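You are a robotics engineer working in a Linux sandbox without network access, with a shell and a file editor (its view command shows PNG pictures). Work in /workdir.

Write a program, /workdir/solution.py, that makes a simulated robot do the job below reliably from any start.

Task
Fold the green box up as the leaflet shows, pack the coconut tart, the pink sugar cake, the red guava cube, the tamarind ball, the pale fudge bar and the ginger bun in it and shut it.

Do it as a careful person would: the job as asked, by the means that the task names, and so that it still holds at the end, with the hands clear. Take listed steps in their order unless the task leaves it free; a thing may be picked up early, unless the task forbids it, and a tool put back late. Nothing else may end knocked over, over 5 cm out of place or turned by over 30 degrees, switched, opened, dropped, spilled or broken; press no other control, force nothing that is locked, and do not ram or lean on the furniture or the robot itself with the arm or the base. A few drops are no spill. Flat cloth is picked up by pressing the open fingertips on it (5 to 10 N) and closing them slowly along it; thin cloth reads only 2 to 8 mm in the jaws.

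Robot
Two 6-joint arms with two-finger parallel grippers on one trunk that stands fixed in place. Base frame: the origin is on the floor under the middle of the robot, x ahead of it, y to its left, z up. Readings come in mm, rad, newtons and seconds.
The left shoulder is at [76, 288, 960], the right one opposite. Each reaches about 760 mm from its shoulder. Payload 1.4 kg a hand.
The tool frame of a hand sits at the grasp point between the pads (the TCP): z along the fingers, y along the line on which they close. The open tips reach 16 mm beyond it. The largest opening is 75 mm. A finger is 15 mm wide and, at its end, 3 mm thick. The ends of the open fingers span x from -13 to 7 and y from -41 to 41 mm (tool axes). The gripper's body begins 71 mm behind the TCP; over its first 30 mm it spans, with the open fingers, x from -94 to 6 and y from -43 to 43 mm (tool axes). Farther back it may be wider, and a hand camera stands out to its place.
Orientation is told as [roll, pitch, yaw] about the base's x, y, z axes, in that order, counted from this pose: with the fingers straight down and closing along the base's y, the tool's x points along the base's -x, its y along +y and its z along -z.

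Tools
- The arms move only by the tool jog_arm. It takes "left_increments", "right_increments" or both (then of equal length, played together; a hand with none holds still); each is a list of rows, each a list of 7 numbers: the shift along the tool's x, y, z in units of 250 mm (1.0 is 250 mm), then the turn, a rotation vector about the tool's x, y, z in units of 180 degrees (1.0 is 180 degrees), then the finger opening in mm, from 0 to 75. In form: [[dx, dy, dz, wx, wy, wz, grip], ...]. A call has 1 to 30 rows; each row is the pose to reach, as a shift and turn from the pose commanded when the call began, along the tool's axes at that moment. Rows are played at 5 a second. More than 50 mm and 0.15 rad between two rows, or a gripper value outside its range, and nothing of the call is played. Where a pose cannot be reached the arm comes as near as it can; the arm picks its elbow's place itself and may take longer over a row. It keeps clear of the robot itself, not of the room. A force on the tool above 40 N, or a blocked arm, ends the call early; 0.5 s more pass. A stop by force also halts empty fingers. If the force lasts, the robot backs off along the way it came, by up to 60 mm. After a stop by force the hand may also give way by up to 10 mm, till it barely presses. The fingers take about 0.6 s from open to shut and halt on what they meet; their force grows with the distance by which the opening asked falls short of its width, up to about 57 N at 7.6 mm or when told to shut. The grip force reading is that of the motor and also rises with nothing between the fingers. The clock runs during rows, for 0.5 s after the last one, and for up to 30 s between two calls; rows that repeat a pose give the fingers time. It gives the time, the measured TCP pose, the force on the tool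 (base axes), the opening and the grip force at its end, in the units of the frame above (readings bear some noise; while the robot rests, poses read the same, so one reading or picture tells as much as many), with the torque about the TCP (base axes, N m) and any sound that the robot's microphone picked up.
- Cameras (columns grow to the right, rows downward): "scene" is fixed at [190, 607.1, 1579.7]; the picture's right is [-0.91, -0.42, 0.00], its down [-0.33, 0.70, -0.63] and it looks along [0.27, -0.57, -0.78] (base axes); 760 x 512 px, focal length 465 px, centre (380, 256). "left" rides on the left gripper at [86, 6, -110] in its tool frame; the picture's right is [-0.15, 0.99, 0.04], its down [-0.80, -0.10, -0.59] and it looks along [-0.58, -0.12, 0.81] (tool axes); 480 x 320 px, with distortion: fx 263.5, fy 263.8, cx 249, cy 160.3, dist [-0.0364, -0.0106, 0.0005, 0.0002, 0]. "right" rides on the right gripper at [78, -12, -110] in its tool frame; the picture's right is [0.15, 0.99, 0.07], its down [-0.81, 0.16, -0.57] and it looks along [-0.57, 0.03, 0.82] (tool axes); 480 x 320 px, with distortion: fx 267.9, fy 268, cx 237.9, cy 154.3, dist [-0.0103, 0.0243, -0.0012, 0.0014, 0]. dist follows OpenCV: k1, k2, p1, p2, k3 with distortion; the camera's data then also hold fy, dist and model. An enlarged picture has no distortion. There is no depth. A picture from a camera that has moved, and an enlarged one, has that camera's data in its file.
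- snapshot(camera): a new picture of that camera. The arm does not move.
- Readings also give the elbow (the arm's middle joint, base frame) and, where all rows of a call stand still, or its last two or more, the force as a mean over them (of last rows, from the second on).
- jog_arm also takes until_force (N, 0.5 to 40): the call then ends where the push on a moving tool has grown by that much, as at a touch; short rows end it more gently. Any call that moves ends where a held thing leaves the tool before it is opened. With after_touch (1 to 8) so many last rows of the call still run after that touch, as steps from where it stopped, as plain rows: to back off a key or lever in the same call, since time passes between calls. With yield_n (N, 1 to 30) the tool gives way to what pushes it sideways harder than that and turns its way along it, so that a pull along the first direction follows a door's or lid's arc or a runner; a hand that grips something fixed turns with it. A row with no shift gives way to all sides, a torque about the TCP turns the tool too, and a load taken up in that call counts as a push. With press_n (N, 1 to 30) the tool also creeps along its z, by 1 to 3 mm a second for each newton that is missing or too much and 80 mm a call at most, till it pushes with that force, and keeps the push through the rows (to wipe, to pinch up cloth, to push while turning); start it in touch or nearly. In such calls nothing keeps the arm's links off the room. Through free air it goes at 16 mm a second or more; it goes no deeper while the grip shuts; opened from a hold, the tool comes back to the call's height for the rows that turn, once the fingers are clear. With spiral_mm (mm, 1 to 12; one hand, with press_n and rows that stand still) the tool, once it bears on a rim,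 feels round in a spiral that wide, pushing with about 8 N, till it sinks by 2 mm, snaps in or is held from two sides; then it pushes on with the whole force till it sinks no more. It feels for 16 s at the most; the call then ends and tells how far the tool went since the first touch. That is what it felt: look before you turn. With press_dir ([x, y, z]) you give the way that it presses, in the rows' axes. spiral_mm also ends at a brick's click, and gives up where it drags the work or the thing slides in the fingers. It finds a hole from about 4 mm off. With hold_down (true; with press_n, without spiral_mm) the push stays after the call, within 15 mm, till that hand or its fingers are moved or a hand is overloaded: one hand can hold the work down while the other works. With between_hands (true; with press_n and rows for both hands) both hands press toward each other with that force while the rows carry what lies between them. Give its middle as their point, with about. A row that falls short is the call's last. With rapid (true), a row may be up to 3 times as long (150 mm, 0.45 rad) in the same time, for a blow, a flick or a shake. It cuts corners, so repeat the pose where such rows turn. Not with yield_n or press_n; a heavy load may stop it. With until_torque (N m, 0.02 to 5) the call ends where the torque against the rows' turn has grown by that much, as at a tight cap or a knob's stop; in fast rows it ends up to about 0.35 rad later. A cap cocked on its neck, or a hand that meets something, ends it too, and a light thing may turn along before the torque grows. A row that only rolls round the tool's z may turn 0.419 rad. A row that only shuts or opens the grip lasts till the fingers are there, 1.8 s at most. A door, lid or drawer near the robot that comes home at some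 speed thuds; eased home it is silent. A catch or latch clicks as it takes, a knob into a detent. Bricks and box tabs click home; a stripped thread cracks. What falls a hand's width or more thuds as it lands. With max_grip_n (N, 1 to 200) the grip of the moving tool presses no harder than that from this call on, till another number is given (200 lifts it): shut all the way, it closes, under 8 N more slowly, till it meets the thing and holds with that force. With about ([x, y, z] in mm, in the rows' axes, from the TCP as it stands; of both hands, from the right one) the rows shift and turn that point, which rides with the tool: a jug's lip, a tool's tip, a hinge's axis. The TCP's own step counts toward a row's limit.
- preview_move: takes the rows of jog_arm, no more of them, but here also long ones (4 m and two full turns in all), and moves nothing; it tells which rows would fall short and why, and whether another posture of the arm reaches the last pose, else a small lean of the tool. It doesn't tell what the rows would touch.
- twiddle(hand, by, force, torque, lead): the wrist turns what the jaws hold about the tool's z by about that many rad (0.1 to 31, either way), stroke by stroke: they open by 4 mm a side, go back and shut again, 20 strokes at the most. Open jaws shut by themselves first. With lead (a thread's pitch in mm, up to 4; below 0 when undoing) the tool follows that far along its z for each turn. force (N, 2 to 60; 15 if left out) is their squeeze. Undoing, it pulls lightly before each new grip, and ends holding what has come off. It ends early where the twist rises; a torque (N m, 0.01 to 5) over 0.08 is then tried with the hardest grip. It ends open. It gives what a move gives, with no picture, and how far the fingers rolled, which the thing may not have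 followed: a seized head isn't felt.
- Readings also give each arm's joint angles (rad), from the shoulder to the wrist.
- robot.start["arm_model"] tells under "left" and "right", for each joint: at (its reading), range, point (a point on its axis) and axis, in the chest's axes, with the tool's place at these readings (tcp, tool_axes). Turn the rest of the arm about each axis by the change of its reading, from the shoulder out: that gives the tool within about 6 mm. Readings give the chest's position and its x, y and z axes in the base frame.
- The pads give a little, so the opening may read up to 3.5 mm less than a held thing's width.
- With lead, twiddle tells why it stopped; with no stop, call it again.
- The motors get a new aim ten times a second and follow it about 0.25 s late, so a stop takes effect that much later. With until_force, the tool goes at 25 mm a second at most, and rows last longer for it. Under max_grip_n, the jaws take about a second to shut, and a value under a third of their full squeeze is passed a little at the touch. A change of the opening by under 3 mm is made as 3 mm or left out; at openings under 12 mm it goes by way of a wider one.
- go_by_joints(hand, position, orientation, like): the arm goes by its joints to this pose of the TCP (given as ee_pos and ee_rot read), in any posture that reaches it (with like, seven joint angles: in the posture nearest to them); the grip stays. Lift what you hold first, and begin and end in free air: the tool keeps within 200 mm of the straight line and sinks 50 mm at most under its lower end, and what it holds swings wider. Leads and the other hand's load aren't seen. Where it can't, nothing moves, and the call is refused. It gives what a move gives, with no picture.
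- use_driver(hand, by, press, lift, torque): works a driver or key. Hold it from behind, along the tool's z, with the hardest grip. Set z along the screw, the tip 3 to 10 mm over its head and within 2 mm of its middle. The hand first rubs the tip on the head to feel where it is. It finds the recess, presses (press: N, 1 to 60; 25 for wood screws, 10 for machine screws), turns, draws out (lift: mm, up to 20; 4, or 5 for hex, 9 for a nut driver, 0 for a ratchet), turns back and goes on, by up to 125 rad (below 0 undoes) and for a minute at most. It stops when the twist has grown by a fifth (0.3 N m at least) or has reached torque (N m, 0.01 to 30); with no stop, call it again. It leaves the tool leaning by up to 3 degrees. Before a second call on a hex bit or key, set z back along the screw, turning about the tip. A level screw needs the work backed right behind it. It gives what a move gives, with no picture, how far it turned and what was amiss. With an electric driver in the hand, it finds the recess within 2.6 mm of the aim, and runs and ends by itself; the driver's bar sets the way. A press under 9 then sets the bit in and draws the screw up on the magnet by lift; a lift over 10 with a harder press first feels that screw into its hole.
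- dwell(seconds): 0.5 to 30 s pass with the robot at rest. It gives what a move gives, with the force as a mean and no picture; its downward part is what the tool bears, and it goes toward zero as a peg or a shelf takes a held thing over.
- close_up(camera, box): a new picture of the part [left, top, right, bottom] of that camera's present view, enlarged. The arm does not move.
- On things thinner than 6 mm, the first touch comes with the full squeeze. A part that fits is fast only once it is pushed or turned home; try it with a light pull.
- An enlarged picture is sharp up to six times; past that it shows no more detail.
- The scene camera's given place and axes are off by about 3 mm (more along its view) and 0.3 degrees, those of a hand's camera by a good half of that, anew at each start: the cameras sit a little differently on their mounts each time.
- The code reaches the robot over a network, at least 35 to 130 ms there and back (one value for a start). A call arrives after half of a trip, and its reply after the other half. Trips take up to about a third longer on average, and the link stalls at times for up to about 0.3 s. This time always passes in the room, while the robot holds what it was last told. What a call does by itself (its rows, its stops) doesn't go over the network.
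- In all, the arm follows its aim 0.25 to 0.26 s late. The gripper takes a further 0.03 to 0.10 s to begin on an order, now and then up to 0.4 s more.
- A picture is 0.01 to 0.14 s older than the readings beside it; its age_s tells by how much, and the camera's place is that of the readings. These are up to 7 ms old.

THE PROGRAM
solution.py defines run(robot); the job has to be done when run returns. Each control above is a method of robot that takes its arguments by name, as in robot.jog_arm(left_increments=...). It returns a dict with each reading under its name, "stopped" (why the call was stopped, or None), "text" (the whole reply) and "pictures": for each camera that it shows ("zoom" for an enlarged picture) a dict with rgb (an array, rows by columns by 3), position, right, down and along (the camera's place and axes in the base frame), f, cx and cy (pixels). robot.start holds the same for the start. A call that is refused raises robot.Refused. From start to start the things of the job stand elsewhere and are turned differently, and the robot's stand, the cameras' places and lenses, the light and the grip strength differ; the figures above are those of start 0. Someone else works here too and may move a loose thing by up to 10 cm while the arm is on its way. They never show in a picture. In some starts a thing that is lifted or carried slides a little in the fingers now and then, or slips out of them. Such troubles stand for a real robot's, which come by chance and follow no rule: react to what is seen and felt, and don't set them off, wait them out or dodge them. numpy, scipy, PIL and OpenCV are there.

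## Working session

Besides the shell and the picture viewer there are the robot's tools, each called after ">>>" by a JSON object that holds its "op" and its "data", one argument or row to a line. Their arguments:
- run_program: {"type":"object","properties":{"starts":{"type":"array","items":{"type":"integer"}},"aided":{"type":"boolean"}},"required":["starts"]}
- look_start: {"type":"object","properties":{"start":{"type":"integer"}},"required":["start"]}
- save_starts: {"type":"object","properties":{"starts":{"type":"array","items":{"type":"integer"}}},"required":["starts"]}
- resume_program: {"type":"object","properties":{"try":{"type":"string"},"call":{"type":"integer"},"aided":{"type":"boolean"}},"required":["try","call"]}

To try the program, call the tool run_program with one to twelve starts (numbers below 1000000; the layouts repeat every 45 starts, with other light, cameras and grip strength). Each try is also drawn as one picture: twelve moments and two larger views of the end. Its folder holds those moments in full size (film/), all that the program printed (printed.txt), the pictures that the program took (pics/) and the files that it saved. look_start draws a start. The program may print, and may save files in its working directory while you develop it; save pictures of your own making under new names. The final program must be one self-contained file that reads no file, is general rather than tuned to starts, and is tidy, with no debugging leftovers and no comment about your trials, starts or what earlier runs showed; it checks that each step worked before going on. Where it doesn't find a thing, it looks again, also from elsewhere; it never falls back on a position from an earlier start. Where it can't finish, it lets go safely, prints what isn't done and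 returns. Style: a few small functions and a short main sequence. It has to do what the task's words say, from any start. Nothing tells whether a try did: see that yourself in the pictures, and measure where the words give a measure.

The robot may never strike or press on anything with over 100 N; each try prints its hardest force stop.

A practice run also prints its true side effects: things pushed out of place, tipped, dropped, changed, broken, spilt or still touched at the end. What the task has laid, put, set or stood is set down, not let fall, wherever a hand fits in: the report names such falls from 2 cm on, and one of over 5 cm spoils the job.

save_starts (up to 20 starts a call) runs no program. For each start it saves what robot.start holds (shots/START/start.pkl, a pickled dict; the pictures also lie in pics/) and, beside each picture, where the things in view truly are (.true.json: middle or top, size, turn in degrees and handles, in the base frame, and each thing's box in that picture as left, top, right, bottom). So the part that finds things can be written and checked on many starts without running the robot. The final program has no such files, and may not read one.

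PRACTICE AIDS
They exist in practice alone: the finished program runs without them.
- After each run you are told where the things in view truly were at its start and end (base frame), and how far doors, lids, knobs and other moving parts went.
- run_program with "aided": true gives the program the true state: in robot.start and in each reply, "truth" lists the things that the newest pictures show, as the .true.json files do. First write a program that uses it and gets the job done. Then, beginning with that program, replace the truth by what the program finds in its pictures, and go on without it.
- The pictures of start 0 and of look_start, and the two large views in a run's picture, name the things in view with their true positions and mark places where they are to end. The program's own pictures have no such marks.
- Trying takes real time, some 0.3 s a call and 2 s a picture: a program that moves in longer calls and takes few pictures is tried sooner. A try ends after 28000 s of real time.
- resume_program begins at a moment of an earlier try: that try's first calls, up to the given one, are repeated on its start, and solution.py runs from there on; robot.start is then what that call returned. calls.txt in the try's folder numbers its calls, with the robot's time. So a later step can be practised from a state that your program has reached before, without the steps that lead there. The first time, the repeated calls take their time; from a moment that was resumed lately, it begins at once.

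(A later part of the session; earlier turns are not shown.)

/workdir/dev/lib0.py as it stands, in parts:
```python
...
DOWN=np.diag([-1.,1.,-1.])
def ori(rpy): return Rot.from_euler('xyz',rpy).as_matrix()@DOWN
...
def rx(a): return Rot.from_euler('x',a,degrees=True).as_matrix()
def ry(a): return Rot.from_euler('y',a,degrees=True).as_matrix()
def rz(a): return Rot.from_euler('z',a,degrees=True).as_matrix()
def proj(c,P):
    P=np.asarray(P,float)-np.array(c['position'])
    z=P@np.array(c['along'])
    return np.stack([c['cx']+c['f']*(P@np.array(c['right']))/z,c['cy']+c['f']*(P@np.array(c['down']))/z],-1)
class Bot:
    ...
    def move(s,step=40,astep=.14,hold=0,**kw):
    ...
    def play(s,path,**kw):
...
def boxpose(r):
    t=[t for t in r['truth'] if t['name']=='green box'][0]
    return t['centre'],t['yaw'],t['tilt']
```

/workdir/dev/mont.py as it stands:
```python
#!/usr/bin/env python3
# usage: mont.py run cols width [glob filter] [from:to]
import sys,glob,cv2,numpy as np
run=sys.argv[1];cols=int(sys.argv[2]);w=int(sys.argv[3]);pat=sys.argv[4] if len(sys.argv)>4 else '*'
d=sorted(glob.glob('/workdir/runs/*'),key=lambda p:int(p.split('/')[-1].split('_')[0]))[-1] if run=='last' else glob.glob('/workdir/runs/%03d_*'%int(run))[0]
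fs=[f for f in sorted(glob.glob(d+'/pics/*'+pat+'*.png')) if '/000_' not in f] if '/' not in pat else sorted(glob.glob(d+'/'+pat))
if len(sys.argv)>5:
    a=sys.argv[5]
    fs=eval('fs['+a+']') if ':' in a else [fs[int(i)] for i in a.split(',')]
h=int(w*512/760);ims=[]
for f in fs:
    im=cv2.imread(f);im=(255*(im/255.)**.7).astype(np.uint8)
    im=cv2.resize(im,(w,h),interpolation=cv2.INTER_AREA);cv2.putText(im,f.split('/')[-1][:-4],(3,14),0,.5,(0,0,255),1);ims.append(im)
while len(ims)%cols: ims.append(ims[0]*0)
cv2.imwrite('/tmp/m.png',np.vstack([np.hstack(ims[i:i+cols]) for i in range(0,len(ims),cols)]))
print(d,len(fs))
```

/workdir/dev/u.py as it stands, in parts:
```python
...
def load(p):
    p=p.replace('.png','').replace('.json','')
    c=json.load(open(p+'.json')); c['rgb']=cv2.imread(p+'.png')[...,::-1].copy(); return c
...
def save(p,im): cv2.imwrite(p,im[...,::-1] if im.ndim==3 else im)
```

>>> {"op": "run_program", "data": {
  "starts": [0],
  "aided": true
}}

```text
start 0: the program ran to its end; ended at 31 s after 30 calls; force stops 0; side effects: sweet box is still touched; picture: runs/005_start0/film.png
truly, at the start (base frame, mm): green box middle [428.0, 93.0, 738.0], turned 19.0 degrees; coconut tart middle [664.0, -187.0, 751.0], turned -24.0 degrees; green box inside top [427.0, 95.0, 739.0], turned 19.0 degrees; pink sugar cake middle [620.0, -255.0, 752.0], turned -53.0 degrees; red guava cube middle [514.0, -202.0, 752.0], turned 165.0 degrees; tamarind ball middle [566.0, -325.0, 753.0], turned 88.0 degrees; pale fudge bar middle [590.0, -146.0, 750.0], turned -166.0 degrees; ginger bun middle [499.0, -278.0, 752.0], turned 173.0 degrees; green box left side middle [307.0, 51.0, 738.0], turned to 0.0 degrees (shut 90.0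, open 0.0); green box left back ear middle [273.0, 149.0, 738.0], turned to 0.0 degrees (shut 90.0, open 0.0); green box left front ear middle [341.0, -48.0, 738.0], turned to 0.0 degrees (shut 90.0, open 0.0); green box back wall middle [394.0, 191.0, 738.0], turned to -0.0 degrees (shut 90.0, open 0.0); green box front wall middle [462.0, -4.0, 738.0], turned to -0.0 degrees (shut 90.0, open 0.0); green box wall top middle [470.0, -28.0, 738.0], turned to -0.0 degrees (shut 90.0, open 0.0); green box left lid wing middle [249.0, 248.0, 738.0], turned to 0.0 degrees (shut 90.0, open 0.0); green box inner wall middle [478.0, -51.0, 738.0], turned to 0.0 degrees (shut 90.0, open 0.0)
truly, at the end (base frame, mm): green box middle [428.0, 93.0, 738.0], turned 19.0 degrees; coconut tart middle [664.0, -187.0, 751.0], turned -24.0 degrees; green box inside top [427.0, 95.0, 739.0], turned 19.0 degrees; pink sugar cake middle [620.0, -255.0, 752.0], turned -53.0 degrees; red guava cube middle [514.0, -202.0, 752.0], turned 165.0 degrees; tamarind ball middle [566.0, -325.0, 753.0], turned 88.0 degrees; pale fudge bar middle [590.0, -146.0, 750.0], turned -166.0 degrees; ginger bun middle [499.0, -278.0, 752.0], turned 173.0 degrees; green box back wall middle [394.0, 191.0, 738.0], turned to 0.0 degrees (shut 90.0, open 0.0); green box left side middle [307.0, 52.0, 738.0], turned to 0.0 degrees (shut 90.0, open 0.0); green box left front ear middle [341.0, -48.0, 738.0], turned to -0.0 degrees (shut 90.0, open 0.0); green box right back ear middle [515.0, 232.0, 738.0], turned to 0.0 degrees (shut 90.0, open 0.0); green box left back ear middle [273.0, 149.0, 738.0], turned to 0.0 degrees (shut 90.0, open 0.0); green box lid middle [362.0, 284.0, 738.0], turned to -0.0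 degrees (shut 90.0, open 0.0); green box right side middle [549.0, 135.0, 738.0], turned to 0.0 degrees (shut 90.0, open 0.0); green box front wall middle [462.0, -4.0, 738.0], turned to -0.0 degrees (shut 90.0, open 0.0)
truly, parts that move: green box left side turns from 90 (shut) to 0 (open) degrees: 0 at the start, 0 to 0 on the way, 0 at the end; green box left back ear turns from 90 (shut) to 0 (open) degrees: 0 at the start, 0 to 0 on the way, 0 at the end; green box left front ear turns from 90 (shut) to 0 (open) degrees: 0 at the start, 0 to 0 on the way, -0 at the end; green box back wall turns from 90 (shut) to 0 (open) degrees: -0 at the start, -0 to -0 on the way, 0 at the end; green box front wall turns from 90 (shut) to 0 (open) degrees: -0 at the start, -0 to -0 on the way, -0 at the end; green box wall top turns from 90 (shut) to 0 (open) degrees: -0 at the start, -0 to -0 on the way, -0 at the end; green box left lid wing turns from 90 (shut) to 0 (open) degrees: 0 at the start, 0 to 0 on the way, 0 at the end; green box inner wall turns from 90 (shut) to 0 (open) degrees: 0 at the start, 0 to 0 on the way, 0 at the end
 left t 2.1 cmd [406.7 154.4 852. ] err [-0.1 -3.  10.8] [ 0.4 -1.   0.9] F [0.9, -1.1, 2.9] 0.0
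20 left t 3.5 cmd [406.7 154.4 772. ] err [-2.8 -1.4  8.2] [ 0.5 -0.4  0.6] F [0.1, -1.5, 0.8] 0.0
10 left t 4.6 cmd [406.7 154.4 762. ] err [ 1.3 -2.4 12.9] [ 0.2 -1.2  0.6] F [-0.4, -0.8, 2.5] 0.0
5 left t 5.8 cmd [406.7 154.4 757. ] err [ 1.3 -2.1 11.3] [ 0.3 -1.   0.6] F [-2.0, -0.5, 2.8] 0.0
0 left t 6.9 cmd [406.7 154.4 752. ] err [ 2.5 -2.7 11.4] [ 0.3 -1.3  0.6] F [-0.5, -0.5, 3.2] 0.0
-5 left t 8.1 cmd [406.7 154.4 747. ] err [ 2.4 -2.3 10.5] [ 0.3 -1.   0.6] F [-0.3, -1.0, 2.9] 0.0
-10 left t 9.2 cmd [406.7 154.4 742. ] err [ 3.6 -3.  13.3] [ 0.1 -1.3  0.6] F [0.1, -0.4, 3.9] 0.0
-15 left t 10.3 cmd [406.7 154.4 737. ] err [ 3.5 -3.1 18. ] [ 0.1 -1.3  0.6] F [0.3, -0.5, 5.5] 0.0
 right t 14.1 cmd [275.3  -2.2 901. ] err [-5.5 -4.4 -2.2] [-0.1  1.7 -0.9] F [-1.9, -5.5, -0.7] 0.0
20 right t 15.8 cmd [275.3  -2.2 771. ] err [-1.8  2.5  3.9] [ 1.2  0.7 -0.4] F [-1.9, 0.1, 2.3] 0.0
10 right t 17.0 cmd [275.3  -2.2 761. ] err [-1.2  4.1  5. ] [ 1.3  0.7 -0.3] F [-0.7, 0.6, 3.1] 0.0
5 right t 18.1 cmd [275.3  -2.2 756. ] err [-0.9  5.1  6.3] [ 1.4  0.6 -0.3] F [-0.6, -0.7, 2.0] 0.0
0 right t 19.2 cmd [275.3  -2.2 751. ] err [-0.7  5.7  6.9] [ 1.4  0.5 -0.3] F [-0.9, 0.0, 2.1] 0.0
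-5 right t 20.4 cmd [275.3  -2.2 746. ] err [-0.7  6.1  7.3] [ 1.4  0.5 -0.3] F [0.7, 0.8, 2.5] 0.0
a {} ([428.0, 93.0, 738.0], 19.0, 0)
(-155, -4) right t 22.2 cmd [289.5   2.7 747. ] err [-8.4  3.3  5.1] [ 0.9  0.7 -0. ] F [-6.1, -5.2, 4.6] 0.0
b {} ([428.0, 93.0, 738.0], 19.0, 0)
(-148, -3) right t 23.6 cmd [296.1   5.  748. ] err [-7.2  0.2  4.3] [ 0.8  0.8 -0.2] F [-4.3, -5.5, 3.5] 0.0
b {} ([428.0, 93.0, 738.0], 19.0, 0)
(-142, -2) right t 25.0 cmd [301.7   6.9 749. ] err [-4.9  0.1  3.6] [ 0.9  0.6 -0.3] F [-2.8, -5.4, 2.0] 0.0
b {} ([428.0, 93.0, 738.0], 19.0, 0)
(-140, 10) right t 26.6 cmd [303.6   7.6 761. ] err [-6.1 -3.4 -6.8] [-0.2  1.  -0.3] F [-2.4, -2.0, -1.3] 0.0
b {} ([428.0, 93.0, 738.0], 19.0, 0)
(-134, 20) right t 28.2 cmd [309.3   9.6 771. ] err [ -7.1  -5.  -12. ] [-0.8  1.2 -0.4] F [-1.6, -1.1, -3.0] 0.0
b {} ([428.0, 93.0, 738.0], 19.0, 0)
(-124, 25) right t 29.8 cmd [318.7  12.8 776. ] err [ -7.8  -5.4 -11.3] [-0.9  1.  -0.4] F [-1.6, -0.9, -2.9] 0.0
b {} ([428.0, 93.0, 738.0], 19.0, 0)
(-110, 28) right t 31.4 cmd [332.   17.4 779. ] err [-5.6 -3.6 -4.5] [-0.2  0.2 -0.5] F [-3.4, -3.0, -1.0] 0.0
b {} ([428.0, 93.0, 738.0], 19.0, 0)
```

```bash
cd /workdir; dev/mont.py last 3 560
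```

```text
/workdir/runs/005_start0 9
```

View /tmp/m.png

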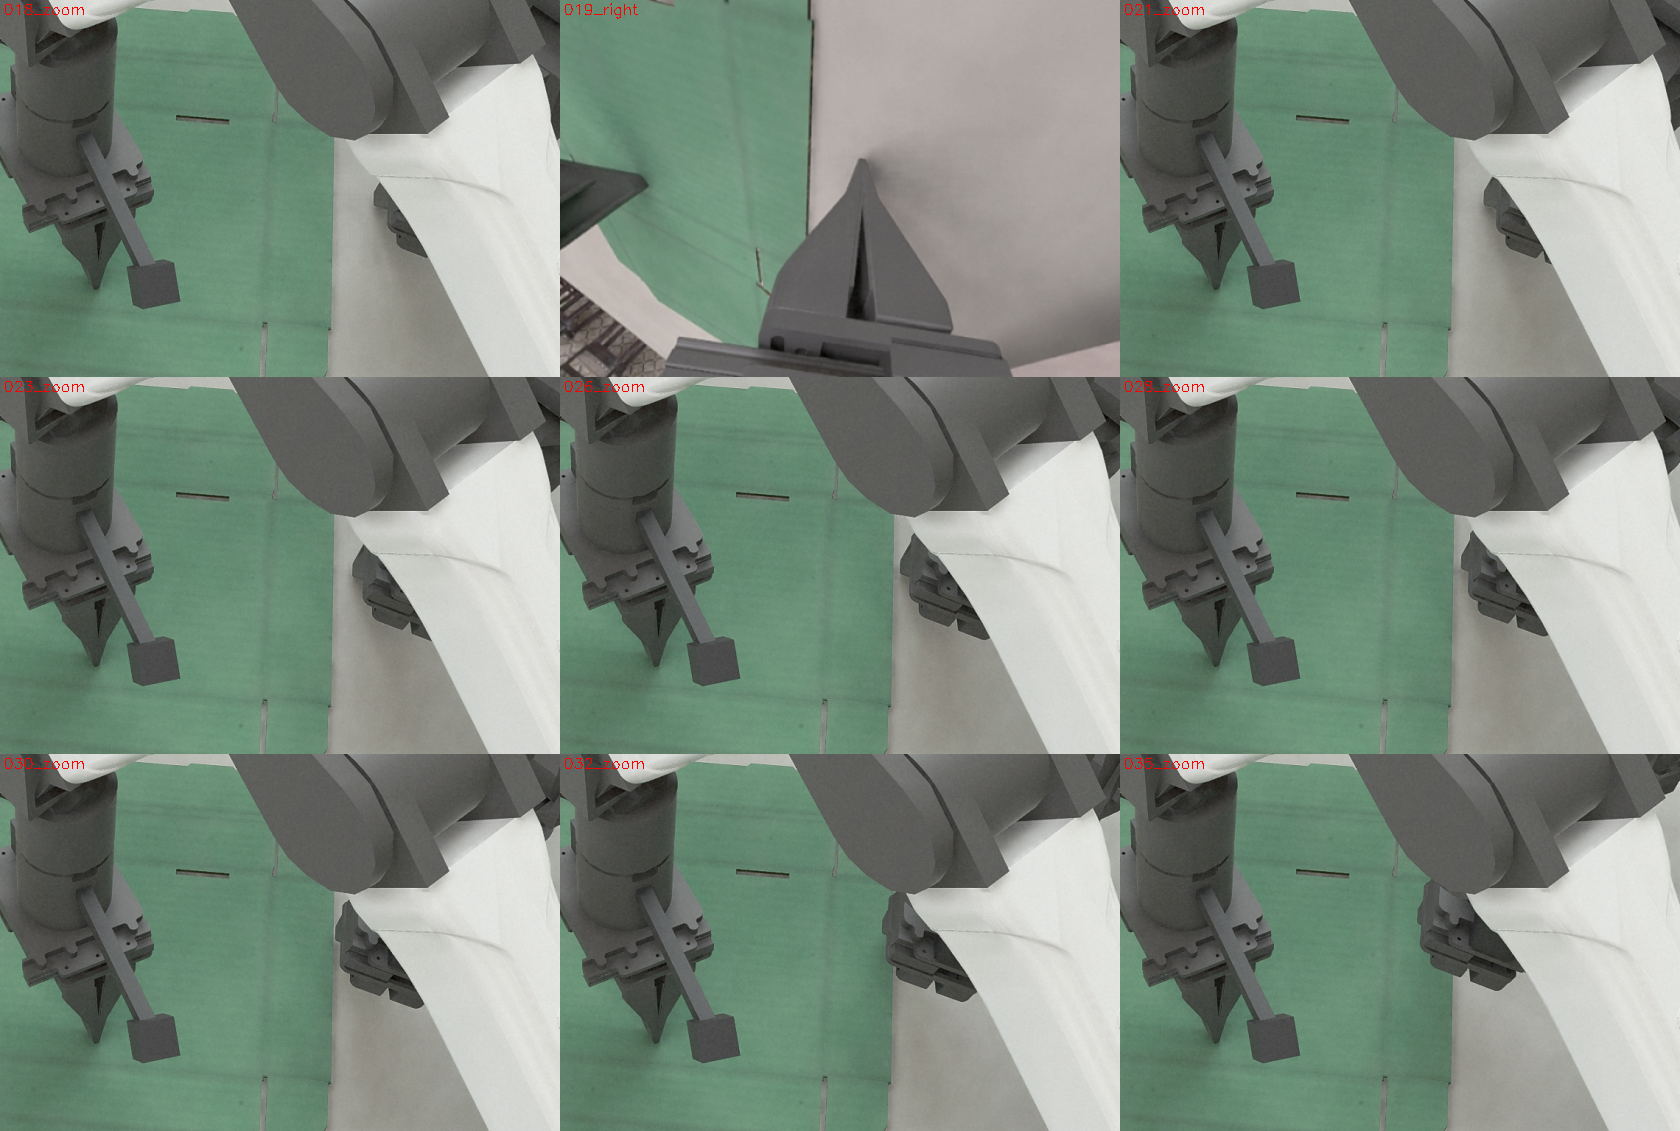

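```bash
cd /workdir; cat >> dev/lib0.py <<'E'
def rod(w):
    return cv2.Rodrigues(np.asarray(w,float))[0]
def logR(R): return Rot.from_matrix(R).as_rotvec()
class Kin:
    def __init__(s,start,h):
        m=start['arm_model'][h];k=[0,1,3,4,5,6]
        o=np.array(start['chest position'])
        s.at=np.array(m['at'])[k];s.rng=np.array(m['range'])[k]
        s.pt=np.array(m['point'])[k]+o;s.ax=np.array(m['axis'])[k];s.ax/=np.linalg.norm(s.ax,axis=1)[:,None]
        s.tcp=np.array(m['tcp'])+o;s.R=Rot.from_matrix(np.array(m['tool_axes']).T).as_matrix()
    def fk(s,q,full=False):
        R=np.eye(3);t=np.zeros(3);A=[];P=[]
        for a,p,d in zip(s.ax,s.pt,q-s.at):
            A.append(R@a);P.append(R@p+t)
            r=rod(a*d);t=t+R@(p-r@p);R=R@r
        p=R@s.tcp+t;A=np.array(A);P=np.array(P)
        J=np.vstack([np.cross(A,p-P).T,A.T])
        return (p,R@s.R,J,P,A) if full else (p,R@s.R,J)
    def ik(s,p,R,q):
        q=np.array(q,float)
        for i in range(60):
            p0,R0,J=s.fk(q);e=np.r_[p-p0,200*logR(R@R0.T)];J[3:]*=200
            if np.abs(e).max()<.01:break
            d=np.linalg.solve(J.T@J+10*np.eye(6),J.T@e);q=np.clip(q+d*min(1,.4/np.abs(d).max()),*s.rng.T)
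        return q,np.abs(e).max()
def joints(r,h): return np.array(r[h+'_joint angles'])[[0,1,3,4,5,6]]
E
cat > solution.py <<'E'
import sys,os
sys.path.insert(0,'/workdir/dev')
from lib0 import *
def run(robot):
    b=Bot(robot);log=[]
    c,yaw,_=boxpose(robot.start)
    rng=np.random.default_rng(1)
    K={h:Kin(robot.start,h) for h in('left','right')}
    for h,sy in(('left',1),('right',-1)):
        n=0
        while n<26:
            look=np.array(c)+rz(yaw)@np.array([rng.uniform(-110,110),rng.uniform(-130,200 if sy>0 else 100),0])
            az=np.degrees(np.arctan2(look[1]-300*sy,look[0]-60))
            R=rz(az)@ry(rng.uniform(-45,25))@rx(rng.uniform(-35,35))@rz(rng.uniform(-110,110))@DOWN
            al=R@np.array([-.75,0,.66])
            if al[2]>-.45: continue
            p=look-al*rng.uniform(200,330)-R@np.array([82,0,-110])
            q,e=K[h].ik(p,R,K[h].at)
            if e>.1 or p[2]<c[2]+60 or p[0]>520 or (np.abs(q[:,None]-K[h].rng).min()<.06) or q[2]>2.8: continue
            n+=1
            q0=K[h].ik(*b.cmd[h],joints(b.last,h))[0]
            m=int(np.abs(q-q0).sum()/.09)+2
            L=[K[h].fk(q0+(q-q0)*t)[:2] for t in np.arange(1,m+1)/m]
            if min(x[0][2] for x in L)<c[2]+40 or max(x[0][0] for x in L)>540: n-=1;continue
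            r=b.play({h:[(*x,75) for x in L]});log.append((h,b.cmd[h],r))
            r=robot.dwell(seconds=.5);log.append((h,b.cmd[h],r))
            r=robot.snapshot(camera=h);log.append((h,b.cmd[h],r))
        b.move(**{h:(np.array([300,sy*330,900.]),DOWN,75)})
        q=K[h].ik(*b.cmd[h],K[h].at)[0]
        for d in list(range(1,9))+list(range(7,-9,-1))+list(range(-7,9)):
            r=b.play({h:[(*K[h].fk(q+d*.005)[:2],75)]});log.append((h+'s',b.cmd[h],r))
        b.move(**{h:(np.array([250,sy*520,1000.]),DOWN,75)})
    pickle.dump((robot.start,log),open('log.pkl','wb'))
E
```

```text
(no output)
```

>>> {"op": "run_program", "data": {
  "starts": [0,2],
  "aided": true
}}

```text
start 0: the program ran to its end; ended at 599 s after 283 calls; force stops 0; side effects: none; picture: runs/006_start0/film.png
truly, at the start (base frame, mm): green box middle [428.0, 93.0, 738.0], turned 19.0 degrees; coconut tart middle [664.0, -187.0, 751.0], turned -24.0 degrees; green box inside top [427.0, 95.0, 739.0], turned 19.0 degrees; pink sugar cake middle [620.0, -255.0, 752.0], turned -53.0 degrees; red guava cube middle [514.0, -202.0, 752.0], turned 165.0 degrees; tamarind ball middle [566.0, -325.0, 753.0], turned 88.0 degrees; pale fudge bar middle [590.0, -146.0, 750.0], turned -166.0 degrees; ginger bun middle [499.0, -278.0, 752.0], turned 173.0 degrees; green box left side middle [307.0, 51.0, 738.0], turned to 0.0 degrees (shut 90.0, open 0.0); green box left back ear middle [273.0, 149.0, 738.0], turned to 0.0 degrees (shut 90.0, open 0.0); green box left front ear middle [341.0, -48.0, 738.0], turned to 0.0 degrees (shut 90.0, open 0.0); green box back wall middle [394.0, 191.0, 738.0], turned to -0.0 degrees (shut 90.0, open 0.0); green box front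 wall middle [462.0, -4.0, 738.0], turned to -0.0 degrees (shut 90.0, open 0.0); green box wall top middle [470.0, -28.0, 738.0], turned to -0.0 degrees (shut 90.0, open 0.0); green box left lid wing middle [249.0, 248.0, 738.0], turned to 0.0 degrees (shut 90.0, open 0.0); green box inner wall middle [478.0, -51.0, 738.0], turned to 0.0 degrees (shut 90.0, open 0.0)
truly, at the end (base frame, mm): green box middle [428.0, 93.0, 738.0], turned 19.0 degrees; coconut tart middle [664.0, -187.0, 751.0], turned -24.0 degrees; green box inside top [427.0, 95.0, 739.0], turned 19.0 degrees; pink sugar cake middle [620.0, -255.0, 752.0], turned -53.0 degrees; red guava cube middle [514.0, -202.0, 752.0], turned 165.0 degrees; tamarind ball middle [566.0, -325.0, 753.0], turned 88.0 degrees; pale fudge bar middle [590.0, -146.0, 750.0], turned -166.0 degrees; ginger bun middle [499.0, -278.0, 752.0], turned 173.0 degrees; green box lid flap middle [331.0, 372.0, 738.0], turned to 0.0 degrees (shut 90.0, open 0.0); green box lid middle [362.0, 284.0, 738.0], turned to 0.0 degrees (shut 90.0, open 0.0); green box left lid wing middle [249.0, 248.0, 738.0], turned to 0.0 degrees (shut 90.0, open 0.0); green box right lid wing middle [473.0, 325.0, 738.0], turned to 0.0 degrees (shut 90.0, open 0.0); green box back wall middle [394.0, 191.0, 738.0], turned to -0.0 degrees (shut 90.0, open 0.0)
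truly, parts that move: green box left side turns from 90 (shut) to 0 (open) degrees: 0 at the start, 0 to 0 on the way, 0 at the end; green box left back ear turns from 90 (shut) to 0 (open) degrees: 0 at the start, 0 to 0 on the way, 0 at the end; green box left front ear turns from 90 (shut) to 0 (open) degrees: 0 at the start, 0 to 0 on the way, 0 at the end; green box back wall turns from 90 (shut) to 0 (open) degrees: -0 at the start, -0 to -0 on the way, -0 at the end; green box front wall turns from 90 (shut) to 0 (open) degrees: -0 at the start, -0 to -0 on the way, -0 at the end; green box wall top turns from 90 (shut) to 0 (open) degrees: -0 at the start, -0 to -0 on the way, -0 at the end; green box left lid wing turns from 90 (shut) to 0 (open) degrees: 0 at the start, 0 to 0 on the way, 0 at the end; green box inner wall turns from 90 (shut) to 0 (open) degrees: 0 at the start, 0 to 0 on the way, 0 at the end

start 2: the program ran to its end; ended at 565 s after 274 calls; force stops 0; side effects: none; picture: runs/006_start2/film.png
truly, at the start (base frame, mm): green box middle [454.0, 43.0, 740.0], turned 21.0 degrees; coconut tart middle [495.0, -316.0, 753.0], turned 88.0 degrees; green box inside top [453.0, 44.0, 742.0], turned 21.0 degrees; pink sugar cake middle [440.0, -214.0, 755.0], turned 171.0 degrees; red guava cube middle [369.0, -251.0, 755.0], turned -102.0 degrees; tamarind ball middle [427.0, -287.0, 757.0], turned 91.0 degrees; pale fudge bar middle [538.0, -268.0, 752.0], turned 150.0 degrees; ginger bun middle [393.0, -175.0, 755.0], turned 69.0 degrees; green box left side middle [334.0, -4.0, 740.0], turned to 0.0 degrees (shut 90.0, open 0.0); green box left back ear middle [298.0, 92.0, 740.0], turned to 0.0 degrees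 (shut 90.0, open 0.0); baking tray middle [446.0, -262.0, 743.0], turned -112.0 degrees; green box left front ear middle [373.0, -102.0, 740.0], turned to 0.0 degrees (shut 90.0, open 0.0); green box left lid wing middle [270.0, 190.0, 740.0], turned to 0.0 degrees (shut 90.0, open 0.0); green box back wall middle [417.0, 139.0, 740.0], turned to -0.0 degrees (shut 90.0, open 0.0); green box front wall middle [491.0, -53.0, 740.0], turned to -0.0 degrees (shut 90.0, open 0.0); green box lid middle [381.0, 230.0, 740.0], turned to 0.0 degrees (shut 90.0, open 0.0)
truly, at the end (base frame, mm): green box middle [440.0, 46.0, 740.0], turned 20.0 degrees; coconut tart middle [495.0, -316.0, 753.0], turned 88.0 degrees; green box inside top [440.0, 48.0, 742.0], turned 20.0 degrees; pink sugar cake middle [440.0, -214.0, 755.0], turned 171.0 degrees; red guava cube middle [369.0, -251.0, 755.0], turned -102.0 degrees; tamarind ball middle [427.0, -287.0, 757.0], turned 91.0 degrees; pale fudge bar middle [538.0, -268.0, 752.0], turned 150.0 degrees; ginger bun middle [393.0, -175.0, 755.0], turned 69.0 degrees; green box lid flap middle [339.0, 323.0, 740.0], turned to 0.0 degrees (shut 90.0, open 0.0); green box lid middle [371.0, 235.0, 740.0], turned to 0.0 degrees (shut 90.0, open 0.0); baking tray middle [446.0, -262.0, 743.0], turned -112.0 degrees; green box left lid wing middle [259.0, 197.0, 740.0], turned to 0.0 degrees (shut 90.0, open 0.0); green box right lid wing middle [482.0, 278.0, 740.0], turned to 0.0 degrees (shut 90.0, open 0.0)
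truly, parts that move: green box left side turns from 90 (shut) to 0 (open) degrees: 0 at the start, 0 to 0 on the way, 0 at the end; green box left back ear turns from 90 (shut) to 0 (open) degrees: 0 at the start, 0 to 0 on the way, 0 at the end; green box left front ear turns from 90 (shut) to 0 (open) degrees: 0 at the start, 0 to 0 on the way, 0 at the end; green box left lid wing turns from 90 (shut) to 0 (open) degrees: 0 at the start, 0 to 0 on the way, 0 at the end; green box back wall turns from 90 (shut) to 0 (open) degrees: -0 at the start, -0 to -0 on the way, -0 at the end; green box front wall turns from 90 (shut) to 0 (open) degrees: -0 at the start, -0 to -0 on the way, 0 at the end; green box lid turns from 90 (shut) to 0 (open) degrees: 0 at the start, 0 to 0 on the way, 0 at the end; green box lid flap turns from 90 (shut) to 0 (open) degrees: 0 at the start, 0 to 0 on the way, 0 at the end
```

```bash
cd /workdir/dev; cat > an1.py <<'E'
from lib0 import *
import sys
np.set_printoptions(linewidth=200,suppress=True,precision=1)
for run in('006_start0','006_start2'):
    st,log=pickle.load(open(f'/workdir/runs/{run}/log.pkl','rb'))
    for h in('left','right'):
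        K=Kin(st,h);rows=[];prev=K.at
        for i,(hh,cmd,r) in enumerate(log):
            if not hh.startswith(h): continue
            qj=joints(r,h)
            qm,e=K.ik(np.array(r[h+'_ee_pos']),ori(r[h+'_ee_rot']),qj)
            qc,e=K.ik(*cmd,qj)
            J=K.fk(qm)[2];tau=J.T@np.r_[np.array(r[h+'_force'])/1000,r[h+'_ft_torque']]
            if hh==h and i+1<len(log) and log[i+1][2]['pictures']:
                rows.append((np.sign(qm-prev),(qc-qm)*1000,tau,(qm-qj)*1000,(qm-last)*1000));prev=qm
            elif hh!=h and run=='006_start0' and h=='left' and i%2==0: print((qc*1000).round(),((qc-qm)*1000).round(),tau.round(2))
            last=qm
        S,E,T,D,M=map(np.array,zip(*rows))
        print(run,h,'fk err',D.std(0),'late motion',np.abs(M).max(0))
        for j in range(6):
            A=np.c_[S[:,j],np.ones(len(S))];x=np.linalg.lstsq(A,E[:,j],rcond=None)[0]
            A2=np.c_[E[:,j]/1000,np.ones(len(S))];k=np.linalg.lstsq(A2,T[:,j],rcond=None)[0]
            print(' j',j,'fric,bias mrad',x,'res',(E[:,j]-A@x).std().round(1),'kp',k[0].round(1),k[1].round(2),(T[:,j]-A2@k).std().round(3))
E
python3 an1.py
```

```text
Traceback (most recent call last):
  File "/workdir/dev/an1.py", line 10, in <module>
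    qj=joints(r,h)
  File "/workdir/dev/lib0.py", line 79, in joints
    def joints(r,h): return np.array(r[h+'_joint angles'])[[0,1,3,4,5,6]]
                                     ~^^^^^^^^^^^^^^^^^^^
KeyError: 'left_joint angles'
```

```bash
cd /workdir/dev; sed -i "s/if not hh.startswith(h): continue/if not hh.startswith(h) or r['pictures']: continue/" an1.py; python3 an1.py; python3 -c "
import pickle
st,log=pickle.load(open('/workdir/runs/006_start0/log.pkl','rb'))
print(log[2][2].keys(),log[2][2]['text']); print({k:v for k,v in log[2][2]['pictures']['left'].items() if k!='rgb'}); print(log[1][2]['text'])"
```

```text
[-100.  108. 2046. 1003. 1576. -100.] [ -6. -14.   8.  -4.  13. -20.] [-0.  -0.1 -1.5 -1.3 -0.1  0. ]
[ -90.  118. 2056. 1013. 1586.  -90.] [ 3. -6. 14.  3. 17. -9.] [-0.2 -0.7 -1.7 -1.  -0.  -0. ]
[ -80.  128. 2066. 1023. 1596.  -80.] [ 6.  4. 13. 12. 18.  1.] [ 0.  -0.6 -1.  -0.4 -0.  -0. ]
[ -70.  138. 2076. 1033. 1606.  -70.] [ 7. 14. 13. 15. 16.  7.] [-0.3 -0.7 -0.6  0.1  0.1 -0.1]
[ -70.  138. 2076. 1033. 1606.  -70.] [ 1.  5. 11.  9.  7.  8.] [ 0.1 -0.2  0.3  0.5 -0.1 -0. ]
[ -80.  128. 2066. 1023. 1596.  -80.] [-4. -2. -1.  2. -2. -1.] [ 0.  -0.1  0.1  0.2  0.  -0. ]
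[ -90.  118. 2056. 1013. 1586.  -90.] [ -3. -14.  -9.  -8. -10.  -9.] [ 0.3  0.5  0.6  0.1 -0.2  0.1]
[-100.  108. 2046. 1003. 1576. -100.] [-10. -22. -14. -12. -18. -14.] [ 0.2  0.7  0.9  0.2 -0.2  0.1]
[-110.   98. 2036.  993. 1566. -110.] [-10. -31.  -9. -16. -17. -22.] [ 0.2  0.9  0.7 -0.2 -0.2  0.2]
[-120.   88. 2026.  983. 1556. -120.] [ -4. -24. -10. -16. -14. -18.] [ 0.2  0.6  0.8  0.1 -0.1  0.1]
[-130.   78. 2016.  973. 1546. -130.] [ -9. -26. -14. -16. -18. -16.] [ 0.3  0.8  0.8  0.  -0.2  0.2]
[-140.   68. 2006.  963. 1536. -140.] [-13. -24. -20. -13. -19. -22.] [ 0.4  0.8  0.6 -0.1 -0.3  0.2]
[-140.   68. 2006.  963. 1536. -140.] [ -7. -19. -11.  -9. -10. -18.] [ 0.2  0.6  0.4 -0.1 -0.1  0.1]
[-130.   78. 2016.  973. 1546. -130.] [ -2. -10.   1.  -2.  -0.  -9.] [-0.2  0.4  0.8  0.3  0.1 -0. ]
[-120.   88. 2026.  983. 1556. -120.] [ 4. -0. 10.  8.  9.  1.] [-0.1  0.1  0.4  0.2  0.1 -0.1]
[-110.   98. 2036.  993. 1566. -110.] [ 4.  9. 13. 16. 16.  9.] [-0.2 -0.7 -0.8 -0.2  0.1 -0.1]
[-100.  108. 2046. 1003. 1576. -100.] [10. 12. 15. 15. 17. 19.] [-0.1 -0.4 -0.4 -0.   0.1 -0.1]
[ -90.  118. 2056. 1013. 1586.  -90.] [ 7. 15. 13. 15. 15. 18.] [-0.4 -0.6 -0.6 -0.1  0.2 -0.1]
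[ -80.  128. 2066. 1023. 1596.  -80.] [ 9. 17.  7. 16. 19. 16.] [-0.4 -0.5 -0.4  0.1  0.3 -0.2]
[ -70.  138. 2076. 1033. 1606.  -70.] [ 3. 16. 13. 14. 14. 10.] [-0.2 -0.4 -0.3  0.1  0.1 -0.2]
006_start0 left fk err [0.6 1.1 1.3 1.3 0.9 1. ] late motion [ 2.2  5.   9.9 12.5  8.8 18.1]
 j 0 fric,bias mrad [ 6.  -0.1] res 1.7 kp -52.7 0.08 0.615
 j 1 fric,bias mrad [22.5 -2. ] res 5.2 kp 11.5 0.36 0.733
 j 2 fric,bias mrad [15.4  0.7] res 8.4 kp -87.3 0.45 1.214
 j 3 fric,bias mrad [15.6 -2.8] res 5.2 kp 44.8 0.52 1.191
 j 4 fric,bias mrad [16.5  0.4] res 5.8 kp -11.7 0.02 0.294
 j 5 fric,bias mrad [15.4  0.7] res 3.1 kp -11.0 -0.03 0.215
006_start0 right fk err [0.6 1.1 2.2 1.7 0.9 0.7] late motion [ 1.8 14.9 24.4 17.6  5.5 14.7]
 j 0 fric,bias mrad [ 5.7 -1.9] res 3.3 kp -88.5 0.22 0.88
 j 1 fric,bias mrad [28.6 -2. ] res 7.4 kp 13.6 0.39 0.819
 j 2 fric,bias mrad [20.4 -5.4] res 13.9 kp -71.9 0.09 1.135
 j 3 fric,bias mrad [11.3  0.7] res 9.6 kp 73.8 0.62 1.17
 j 4 fric,bias mrad [17.3 -1.8] res 4.3 kp -0.7 -0.04 0.378
 j 5 fric,bias mrad [13.1 -0.2] res 6.6 kp -2.4 -0.12 0.254
006_start2 left fk err [0.7 0.7 1.3 1.3 0.7 0.9] late motion [ 4.3  2.5  5.2  9.1  9.6 19. ]
 j 0 fric,bias mrad [7.3 0.7] res 1.6 kp -40.4 0.09 0.635
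 j 1 fric,bias mrad [21.9 -3.8] res 6.2 kp 7.7 0.25 0.636
 j 2 fric,bias mrad [13.3 -1.6] res 7.0 kp -112.4 0.17 0.893
 j 3 fric,bias mrad [15.5 -2.3] res 4.9 kp 15.6 0.22 1.349
 j 4 fric,bias mrad [13.7 -1.3] res 7.8 kp -11.8 0.04 0.296
 j 5 fric,bias mrad [12.8 -0.3] res 3.1 kp -10.5 -0.09 0.19
006_start2 right fk err [0.8 1.3 1.8 1.7 0.8 0.7] late motion [ 2.1  2.4  4.7 10.5  6.7 16.5]
 j 0 fric,bias mrad [ 8.8 -0.2] res 1.9 kp -54.5 0.2 0.953
 j 1 fric,bias mrad [29.6 -1.9] res 4.0 kp 17.8 0.39 0.536
 j 2 fric,bias mrad [17.2 -5.5] res 5.7 kp -116.5 -0.19 0.813
 j 3 fric,bias mrad [17.9  3.7] res 7.6 kp 56.3 0.29 1.325
 j 4 fric,bias mrad [14.5 -2.2] res 4.8 kp -2.6 0.08 0.389
 j 5 fric,bias mrad [11.1  0.6] res 2.5 kp 1.5 -0.09 0.272
dict_keys(['stopped', 'text', 'taken', 'truth', 'pictures']) taken
{'position': array([336.9, 319.1, 985.7]), 'right': array([ 0.9701, -0.0439, -0.2388]), 'down': array([ 0.0545, -0.9191,  0.3905]), 'along': array([-0.2366, -0.3918, -0.8892]), 'f': 263.5, 'cx': 249.0, 'cy': 160.3, 'fy': 263.8, 'dist': array([-0.0364, -0.0106,  0.0005,  0.0002,  0.    ]), 'model': 'radial', 'age_s': 0.095}
t: 9.4
left_ee_pos: [314.5, 258.7, 861.3]
left_ee_rot: [-0.169, 0.241, -1.519]
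left_force: [4.3, -3.2, -1.0]
left_mean force: [4.55, -3.6, -0.69]
left_ft_torque: [-0.01, 0.09, 0.07]
left_gripper_width: 75.0
left_grasp_force: 0.0
left_joint angles: [0.401, 0.356, 0.0, 1.977, 1.068, 1.709, -1.079]
left_elbow: [162.9, 255.8, 1207.1]
right_ee_pos: [219.8, -504.0, 995.3]
right_ee_rot: [-0.012, 0.0, -0.016]
right_force: [-0.2, 0.0, -0.4]
right_mean force: [0.06, -0.17, 0.24]
right_ft_torque: [0.0, 0.0, 0.01]
right_gripper_width: 75.0
right_grasp_force: 0.1
right_joint angles: [-0.782, 0.058, 0.0, 1.707, 1.37, 1.58, -0.766]
right_elbow: [84.9, -325.0, 1223.9]
chest position: [-0.0, 0.1, 960.1]
chest axes: [[1.0, 0.0, 0.0], [0.0, 1.0, 0.0], [0.0, 0.0, 1.0]]
```

```bash
cd /workdir/dev; cat > cal1.py <<'E'
from u import *
import lib0,pickle
from lib0 import rz,rod,ori,Kin,joints,logR
from scipy.optimize import least_squares
from scipy.ndimage import map_coordinates,gaussian_filter1d
np.set_printoptions(linewidth=200,suppress=True,precision=1)
HALF=[(0,-171.8),(40.7,-171.8),(42.5,-174.7),(73.5,-174.7),(75.3,-171.8),(100,-171.8),(103,-125),(106.5,-124.6),(106.5,-78),(109.3,-78),(109.3,-133.3),(137.2,-133.3),(147.2,-113.5),(147.2,-78),(149,-78),(149,79.5),(147.2,79.5),(147.2,109.5),(137.2,129.2),(109.3,129.2),(109.3,79.5),(106.2,82),(106.2,126),(102.5,126),(102.5,131.8),(109,134),(115,138),(124,148.5),(136.6,169.7),(136.6,257.7),(102.5,271.3),(102.5,277.6),(97,277.6),(85.2,312.3),(0,312.3)]
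OUT=np.array(HALF+[(-x,y) for x,y in HALF[-2:0:-1]])
def samples(step=5):
    P=[];T=[]
    for a,b in zip(OUT,np.roll(OUT,-1,0)):
        L=np.linalg.norm(b-a);t=(b-a)/L
        if L<9: continue
        for s in np.linspace(3,L-3,max(2,int(L/step))):
            p=a+t*s;n=np.array([t[1],-t[0]])
            if cv2.pointPolygonTest(OUT.astype(np.float32),tuple(p+n*8),True)>-6: continue
            P.append([*p,0]);T.append([*n,0])
    return np.array(P),np.array(T)
SP,SN=samples()
def green(rgb):
    f=rgb.astype(np.float32)+3
    lr=np.log(f[...,1]/f[...,0]);k=np.exp(np.median(lr[(lr<.25)&(f[...,1]>70)]))
    return cv2.GaussianBlur(f[...,1]-k*f[...,0],(0,0),.8)
def moved(c,x):
    d=dict(c);R=rod(x[3:]/200);d['position']=np.array(c['position'])+x[:3]
    for k in('right','down','along'):d[k]=R@np.array(c[k])
    return d
FING=np.array([(7,0,17),(-5,0,17),(7,3,17),(-5,3,17),(9,0,-55),(9,26,-50),(-90,26,-47),(-90,0,-47)])
def handmask(c,p,R,g=75):
    m=np.zeros(c['rgb'].shape[:2],np.uint8)
    for s in(1,-1):
        uv=proj(c,p+((FING+[0,g/2,0])*[1,s,1])@R.T);cv2.fillConvexPoly(m,cv2.convexHull(uv.astype(np.int32)),1)
    m[260:]=1
    return cv2.dilate(m,np.ones((15,15)))
def fit(c,P,N,mask):
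    G=green(c['rgb']);x=np.zeros(6);mask=mask.copy();mask[:2]=mask[-2:]=1;mask[:,:2]=mask[:,-2:]=1
    T=np.cross(N,[0,0,1])
    for w in(25,16,10,6,4,4):
        d=moved(c,x);uv=proj(d,P);t=proj(d,P+T)-uv;n=np.c_[t[:,1],-t[:,0]];n/=np.linalg.norm(n,axis=1)[:,None]
        n*=np.sign(((proj(d,P+N)-uv)*n).sum(1))[:,None]
        v=P-d['position'];front=(v@d['along'])/np.linalg.norm(v,axis=1)>.6
        s=np.arange(-w,w+.1,.25);q=uv[:,None]+s[None,:,None]*n[:,None]-.5
        prof=map_coordinates(G,[q[...,1],q[...,0]],order=1);bad=map_coordinates(mask,[q[...,1],q[...,0]],order=0,cval=1)
        g=-gaussian_filter1d(prof,3,axis=1,order=1)*4*(bad==0);k=g.argmax(1);st=g.max(1)
        ok=front&(st>4)&(k>1)&(k<len(s)-2)&(bad[:,len(s)//2-8:len(s)//2+8].max(1)==0)
        if ok.sum()<20: return None
        tgt=uv+s[k][:,None]*n
        f=lambda x:np.r_[((proj(moved(c,x),P[ok])-tgt[ok])*n[ok]).sum(1),x*.02]
        r=least_squares(f,x,loss='cauchy',f_scale=w/8);x=r.x
    return x,ok.sum(),np.median(np.abs(r.fun)),r.jac.T@r.jac,tgt[ok],P[ok],n[ok]
if __name__=='__main__':
  res={}
  for run in('006_start0','006_start2'):
    st,log=pickle.load(open(f'/workdir/runs/{run}/log.pkl','rb'));ims=[]
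    for i,(h,cmd,r) in enumerate(log):
        if not r['pictures']: continue
        rd=log[i-1][2];c=r['pictures'][h]
        try: O,yaw,_=lib0.boxpose(r)
        except: continue
        B=rz(yaw);O=np.array(O)+[0,0,1.5]
        p=np.array(rd[h+'_ee_pos']);R=ori(rd[h+'_ee_rot'])
        m=handmask(c,p,R)
        o=fit(c,O+SP@B.T,SN@B.T,m)
        if o is None: continue
        x=o[0];dR=rod(x[3:]/200);tip=p+16*R[:,2];dt=c['position']+x[:3]+dR@(tip-c['position'])-tip
        sd=np.sqrt(np.diag(np.linalg.inv(o[3])))*.5
        if sd.max()<2.5 and run[-1]=='0':print(h[0],o[1],round(o[2],2),sd.max().round(1),'tip',dt,'rot',np.degrees(x[3:]/200),'tool',R.T@dt,np.degrees(R.T@x[3:]/200))
        res.setdefault((run,h),[]).append(dict(c={k:v for k,v in c.items() if k!='rgb'},rd=rd,cmd=cmd,o=o,O=O,yaw=yaw))
        im=c['rgb'].copy();im[m>0]//=2
        for u in o[4]:cv2.circle(im,tuple(u.astype(int)),1,(255,0,0),-1)
        ims.append(im)
    if run[-1]=='0': save('/tmp/m.png',np.vstack([np.hstack(ims[k*12:k*12+4]) for k in range(3)]))
  pickle.dump(res,open('cal1.pkl','wb'))
E
python3 cal1.py
```

```text
l 115 0.01 1.5 tip [ 3.8  0.3 -4.6] rot [ 0.7 -0.1  1.1] tool [-4.5 -2.3  3.1] [ 0.1 -0.6 -1.1]
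l 79 0.05 1.3 tip [ 1.9 -1.8 -5.4] rot [-0.3 -0.9  1.4] tool [-3.7 -1.4  4.6] [-0.1 -0.4 -1.6]
l 66 0.02 0.8 tip [ 2.2 -4.1 -3.8] rot [-0.5 -0.5  1.4] tool [-4.8 -0.6  3.6] [-0.1 -0.7 -1.4]
l 55 0.03 2.5 tip [-2.5  0.8 -6.2] rot [-0.6 -0.6  1.5] tool [-2.4 -4.   4.9] [-0.2  0.1 -1.7]
l 74 0.05 0.9 tip [ 3.7  6.9 -4.3] rot [-0.1 -0.9  1.7] tool [-7.1 -2.7  4.8] [ 0.7  0.2 -1.8]
l 91 0.01 1.3 tip [ 2.   2.6 -3.9] rot [-0.3  0.2  0.9] tool [-4.6 -0.6  2.1] [ 0.3  0.1 -0.9]
l 102 0.01 1.1 tip [-2.7  1.7 -5.4] rot [-0.3 -1.   1.8] tool [-1.6 -2.3  5.6] [-0.5 -0.1 -2. ]
l 70 0.03 0.6 tip [-1.1 -3.  -3.6] rot [-0.4 -0.1  1.2] tool [-3.  -1.7  3.4] [-0.1 -0.2 -1.2]
l 108 0.01 1.4 tip [ 3.2  4.3 -5.2] rot [0.3 0.4 1.4] tool [-7.  -1.   2.5] [ 0.2 -0.4 -1.4]
l 89 0.01 0.8 tip [ 1.6 -4.9 -4.5] rot [-0.  -0.2  1.3] tool [-4.7 -1.6  4.6] [-0.1 -0.3 -1.3]
l 131 0.01 0.7 tip [ 4.2 -0.2 -4.8] rot [-0.1 -0.5  1.4] tool [-5.2 -0.6  3.6] [ 0.6 -0.7 -1.1]
l 78 0.03 2.4 tip [ 2.8 -1.3 -2.4] rot [ 1.  -1.   1.2] tool [-3.2 -0.7  2.1] [-1.  -1.1 -1.2]
r 93 0.05 1.1 tip [-5.8 11.1  0.1] rot [ 3.1 -2.4 -2. ] tool [-8.4  9.3 -0.3] [ 1.4 -3.5  2.3]
r 112 0.01 0.7 tip [-3.8  9.5 -3. ] rot [ 2.3 -2.6 -2.5] tool [-1.8  9.3  4.9] [-0.6 -3.8  1.8]
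r 80 0.02 1.8 tip [ 0.3  6.9 -1.3] rot [ 1.4 -1.8 -2.4] tool [2.7 5.6 3.5] [-2.7 -1.2  1.4]
r 76 0.01 2.2 tip [-1.5  8.1 -3.8] rot [ 0.9 -3.5 -2.1] tool [-7.6 -0.8  4.9] [ 3.8 -1.1  1.3]
r 76 0.01 1.6 tip [-6.1  9.  -6.8] rot [ 4.1 -2.5 -2.4] tool [-7.2 10.2  2.9] [ 0.5 -3.8  3.8]
r 55 0.07 2.5 tip [-3.5  8.1  2. ] rot [ 1.6 -1.3 -2.1] tool [4.4 7.8 0.9] [-2.  -1.7  1.4]
r 71 0.02 1.2 tip [-6.   7.2 -2.4] rot [ 2.2 -1.9 -2. ] tool [6.6 4.7 5.3] [-2.7 -2.1  1. ]
```

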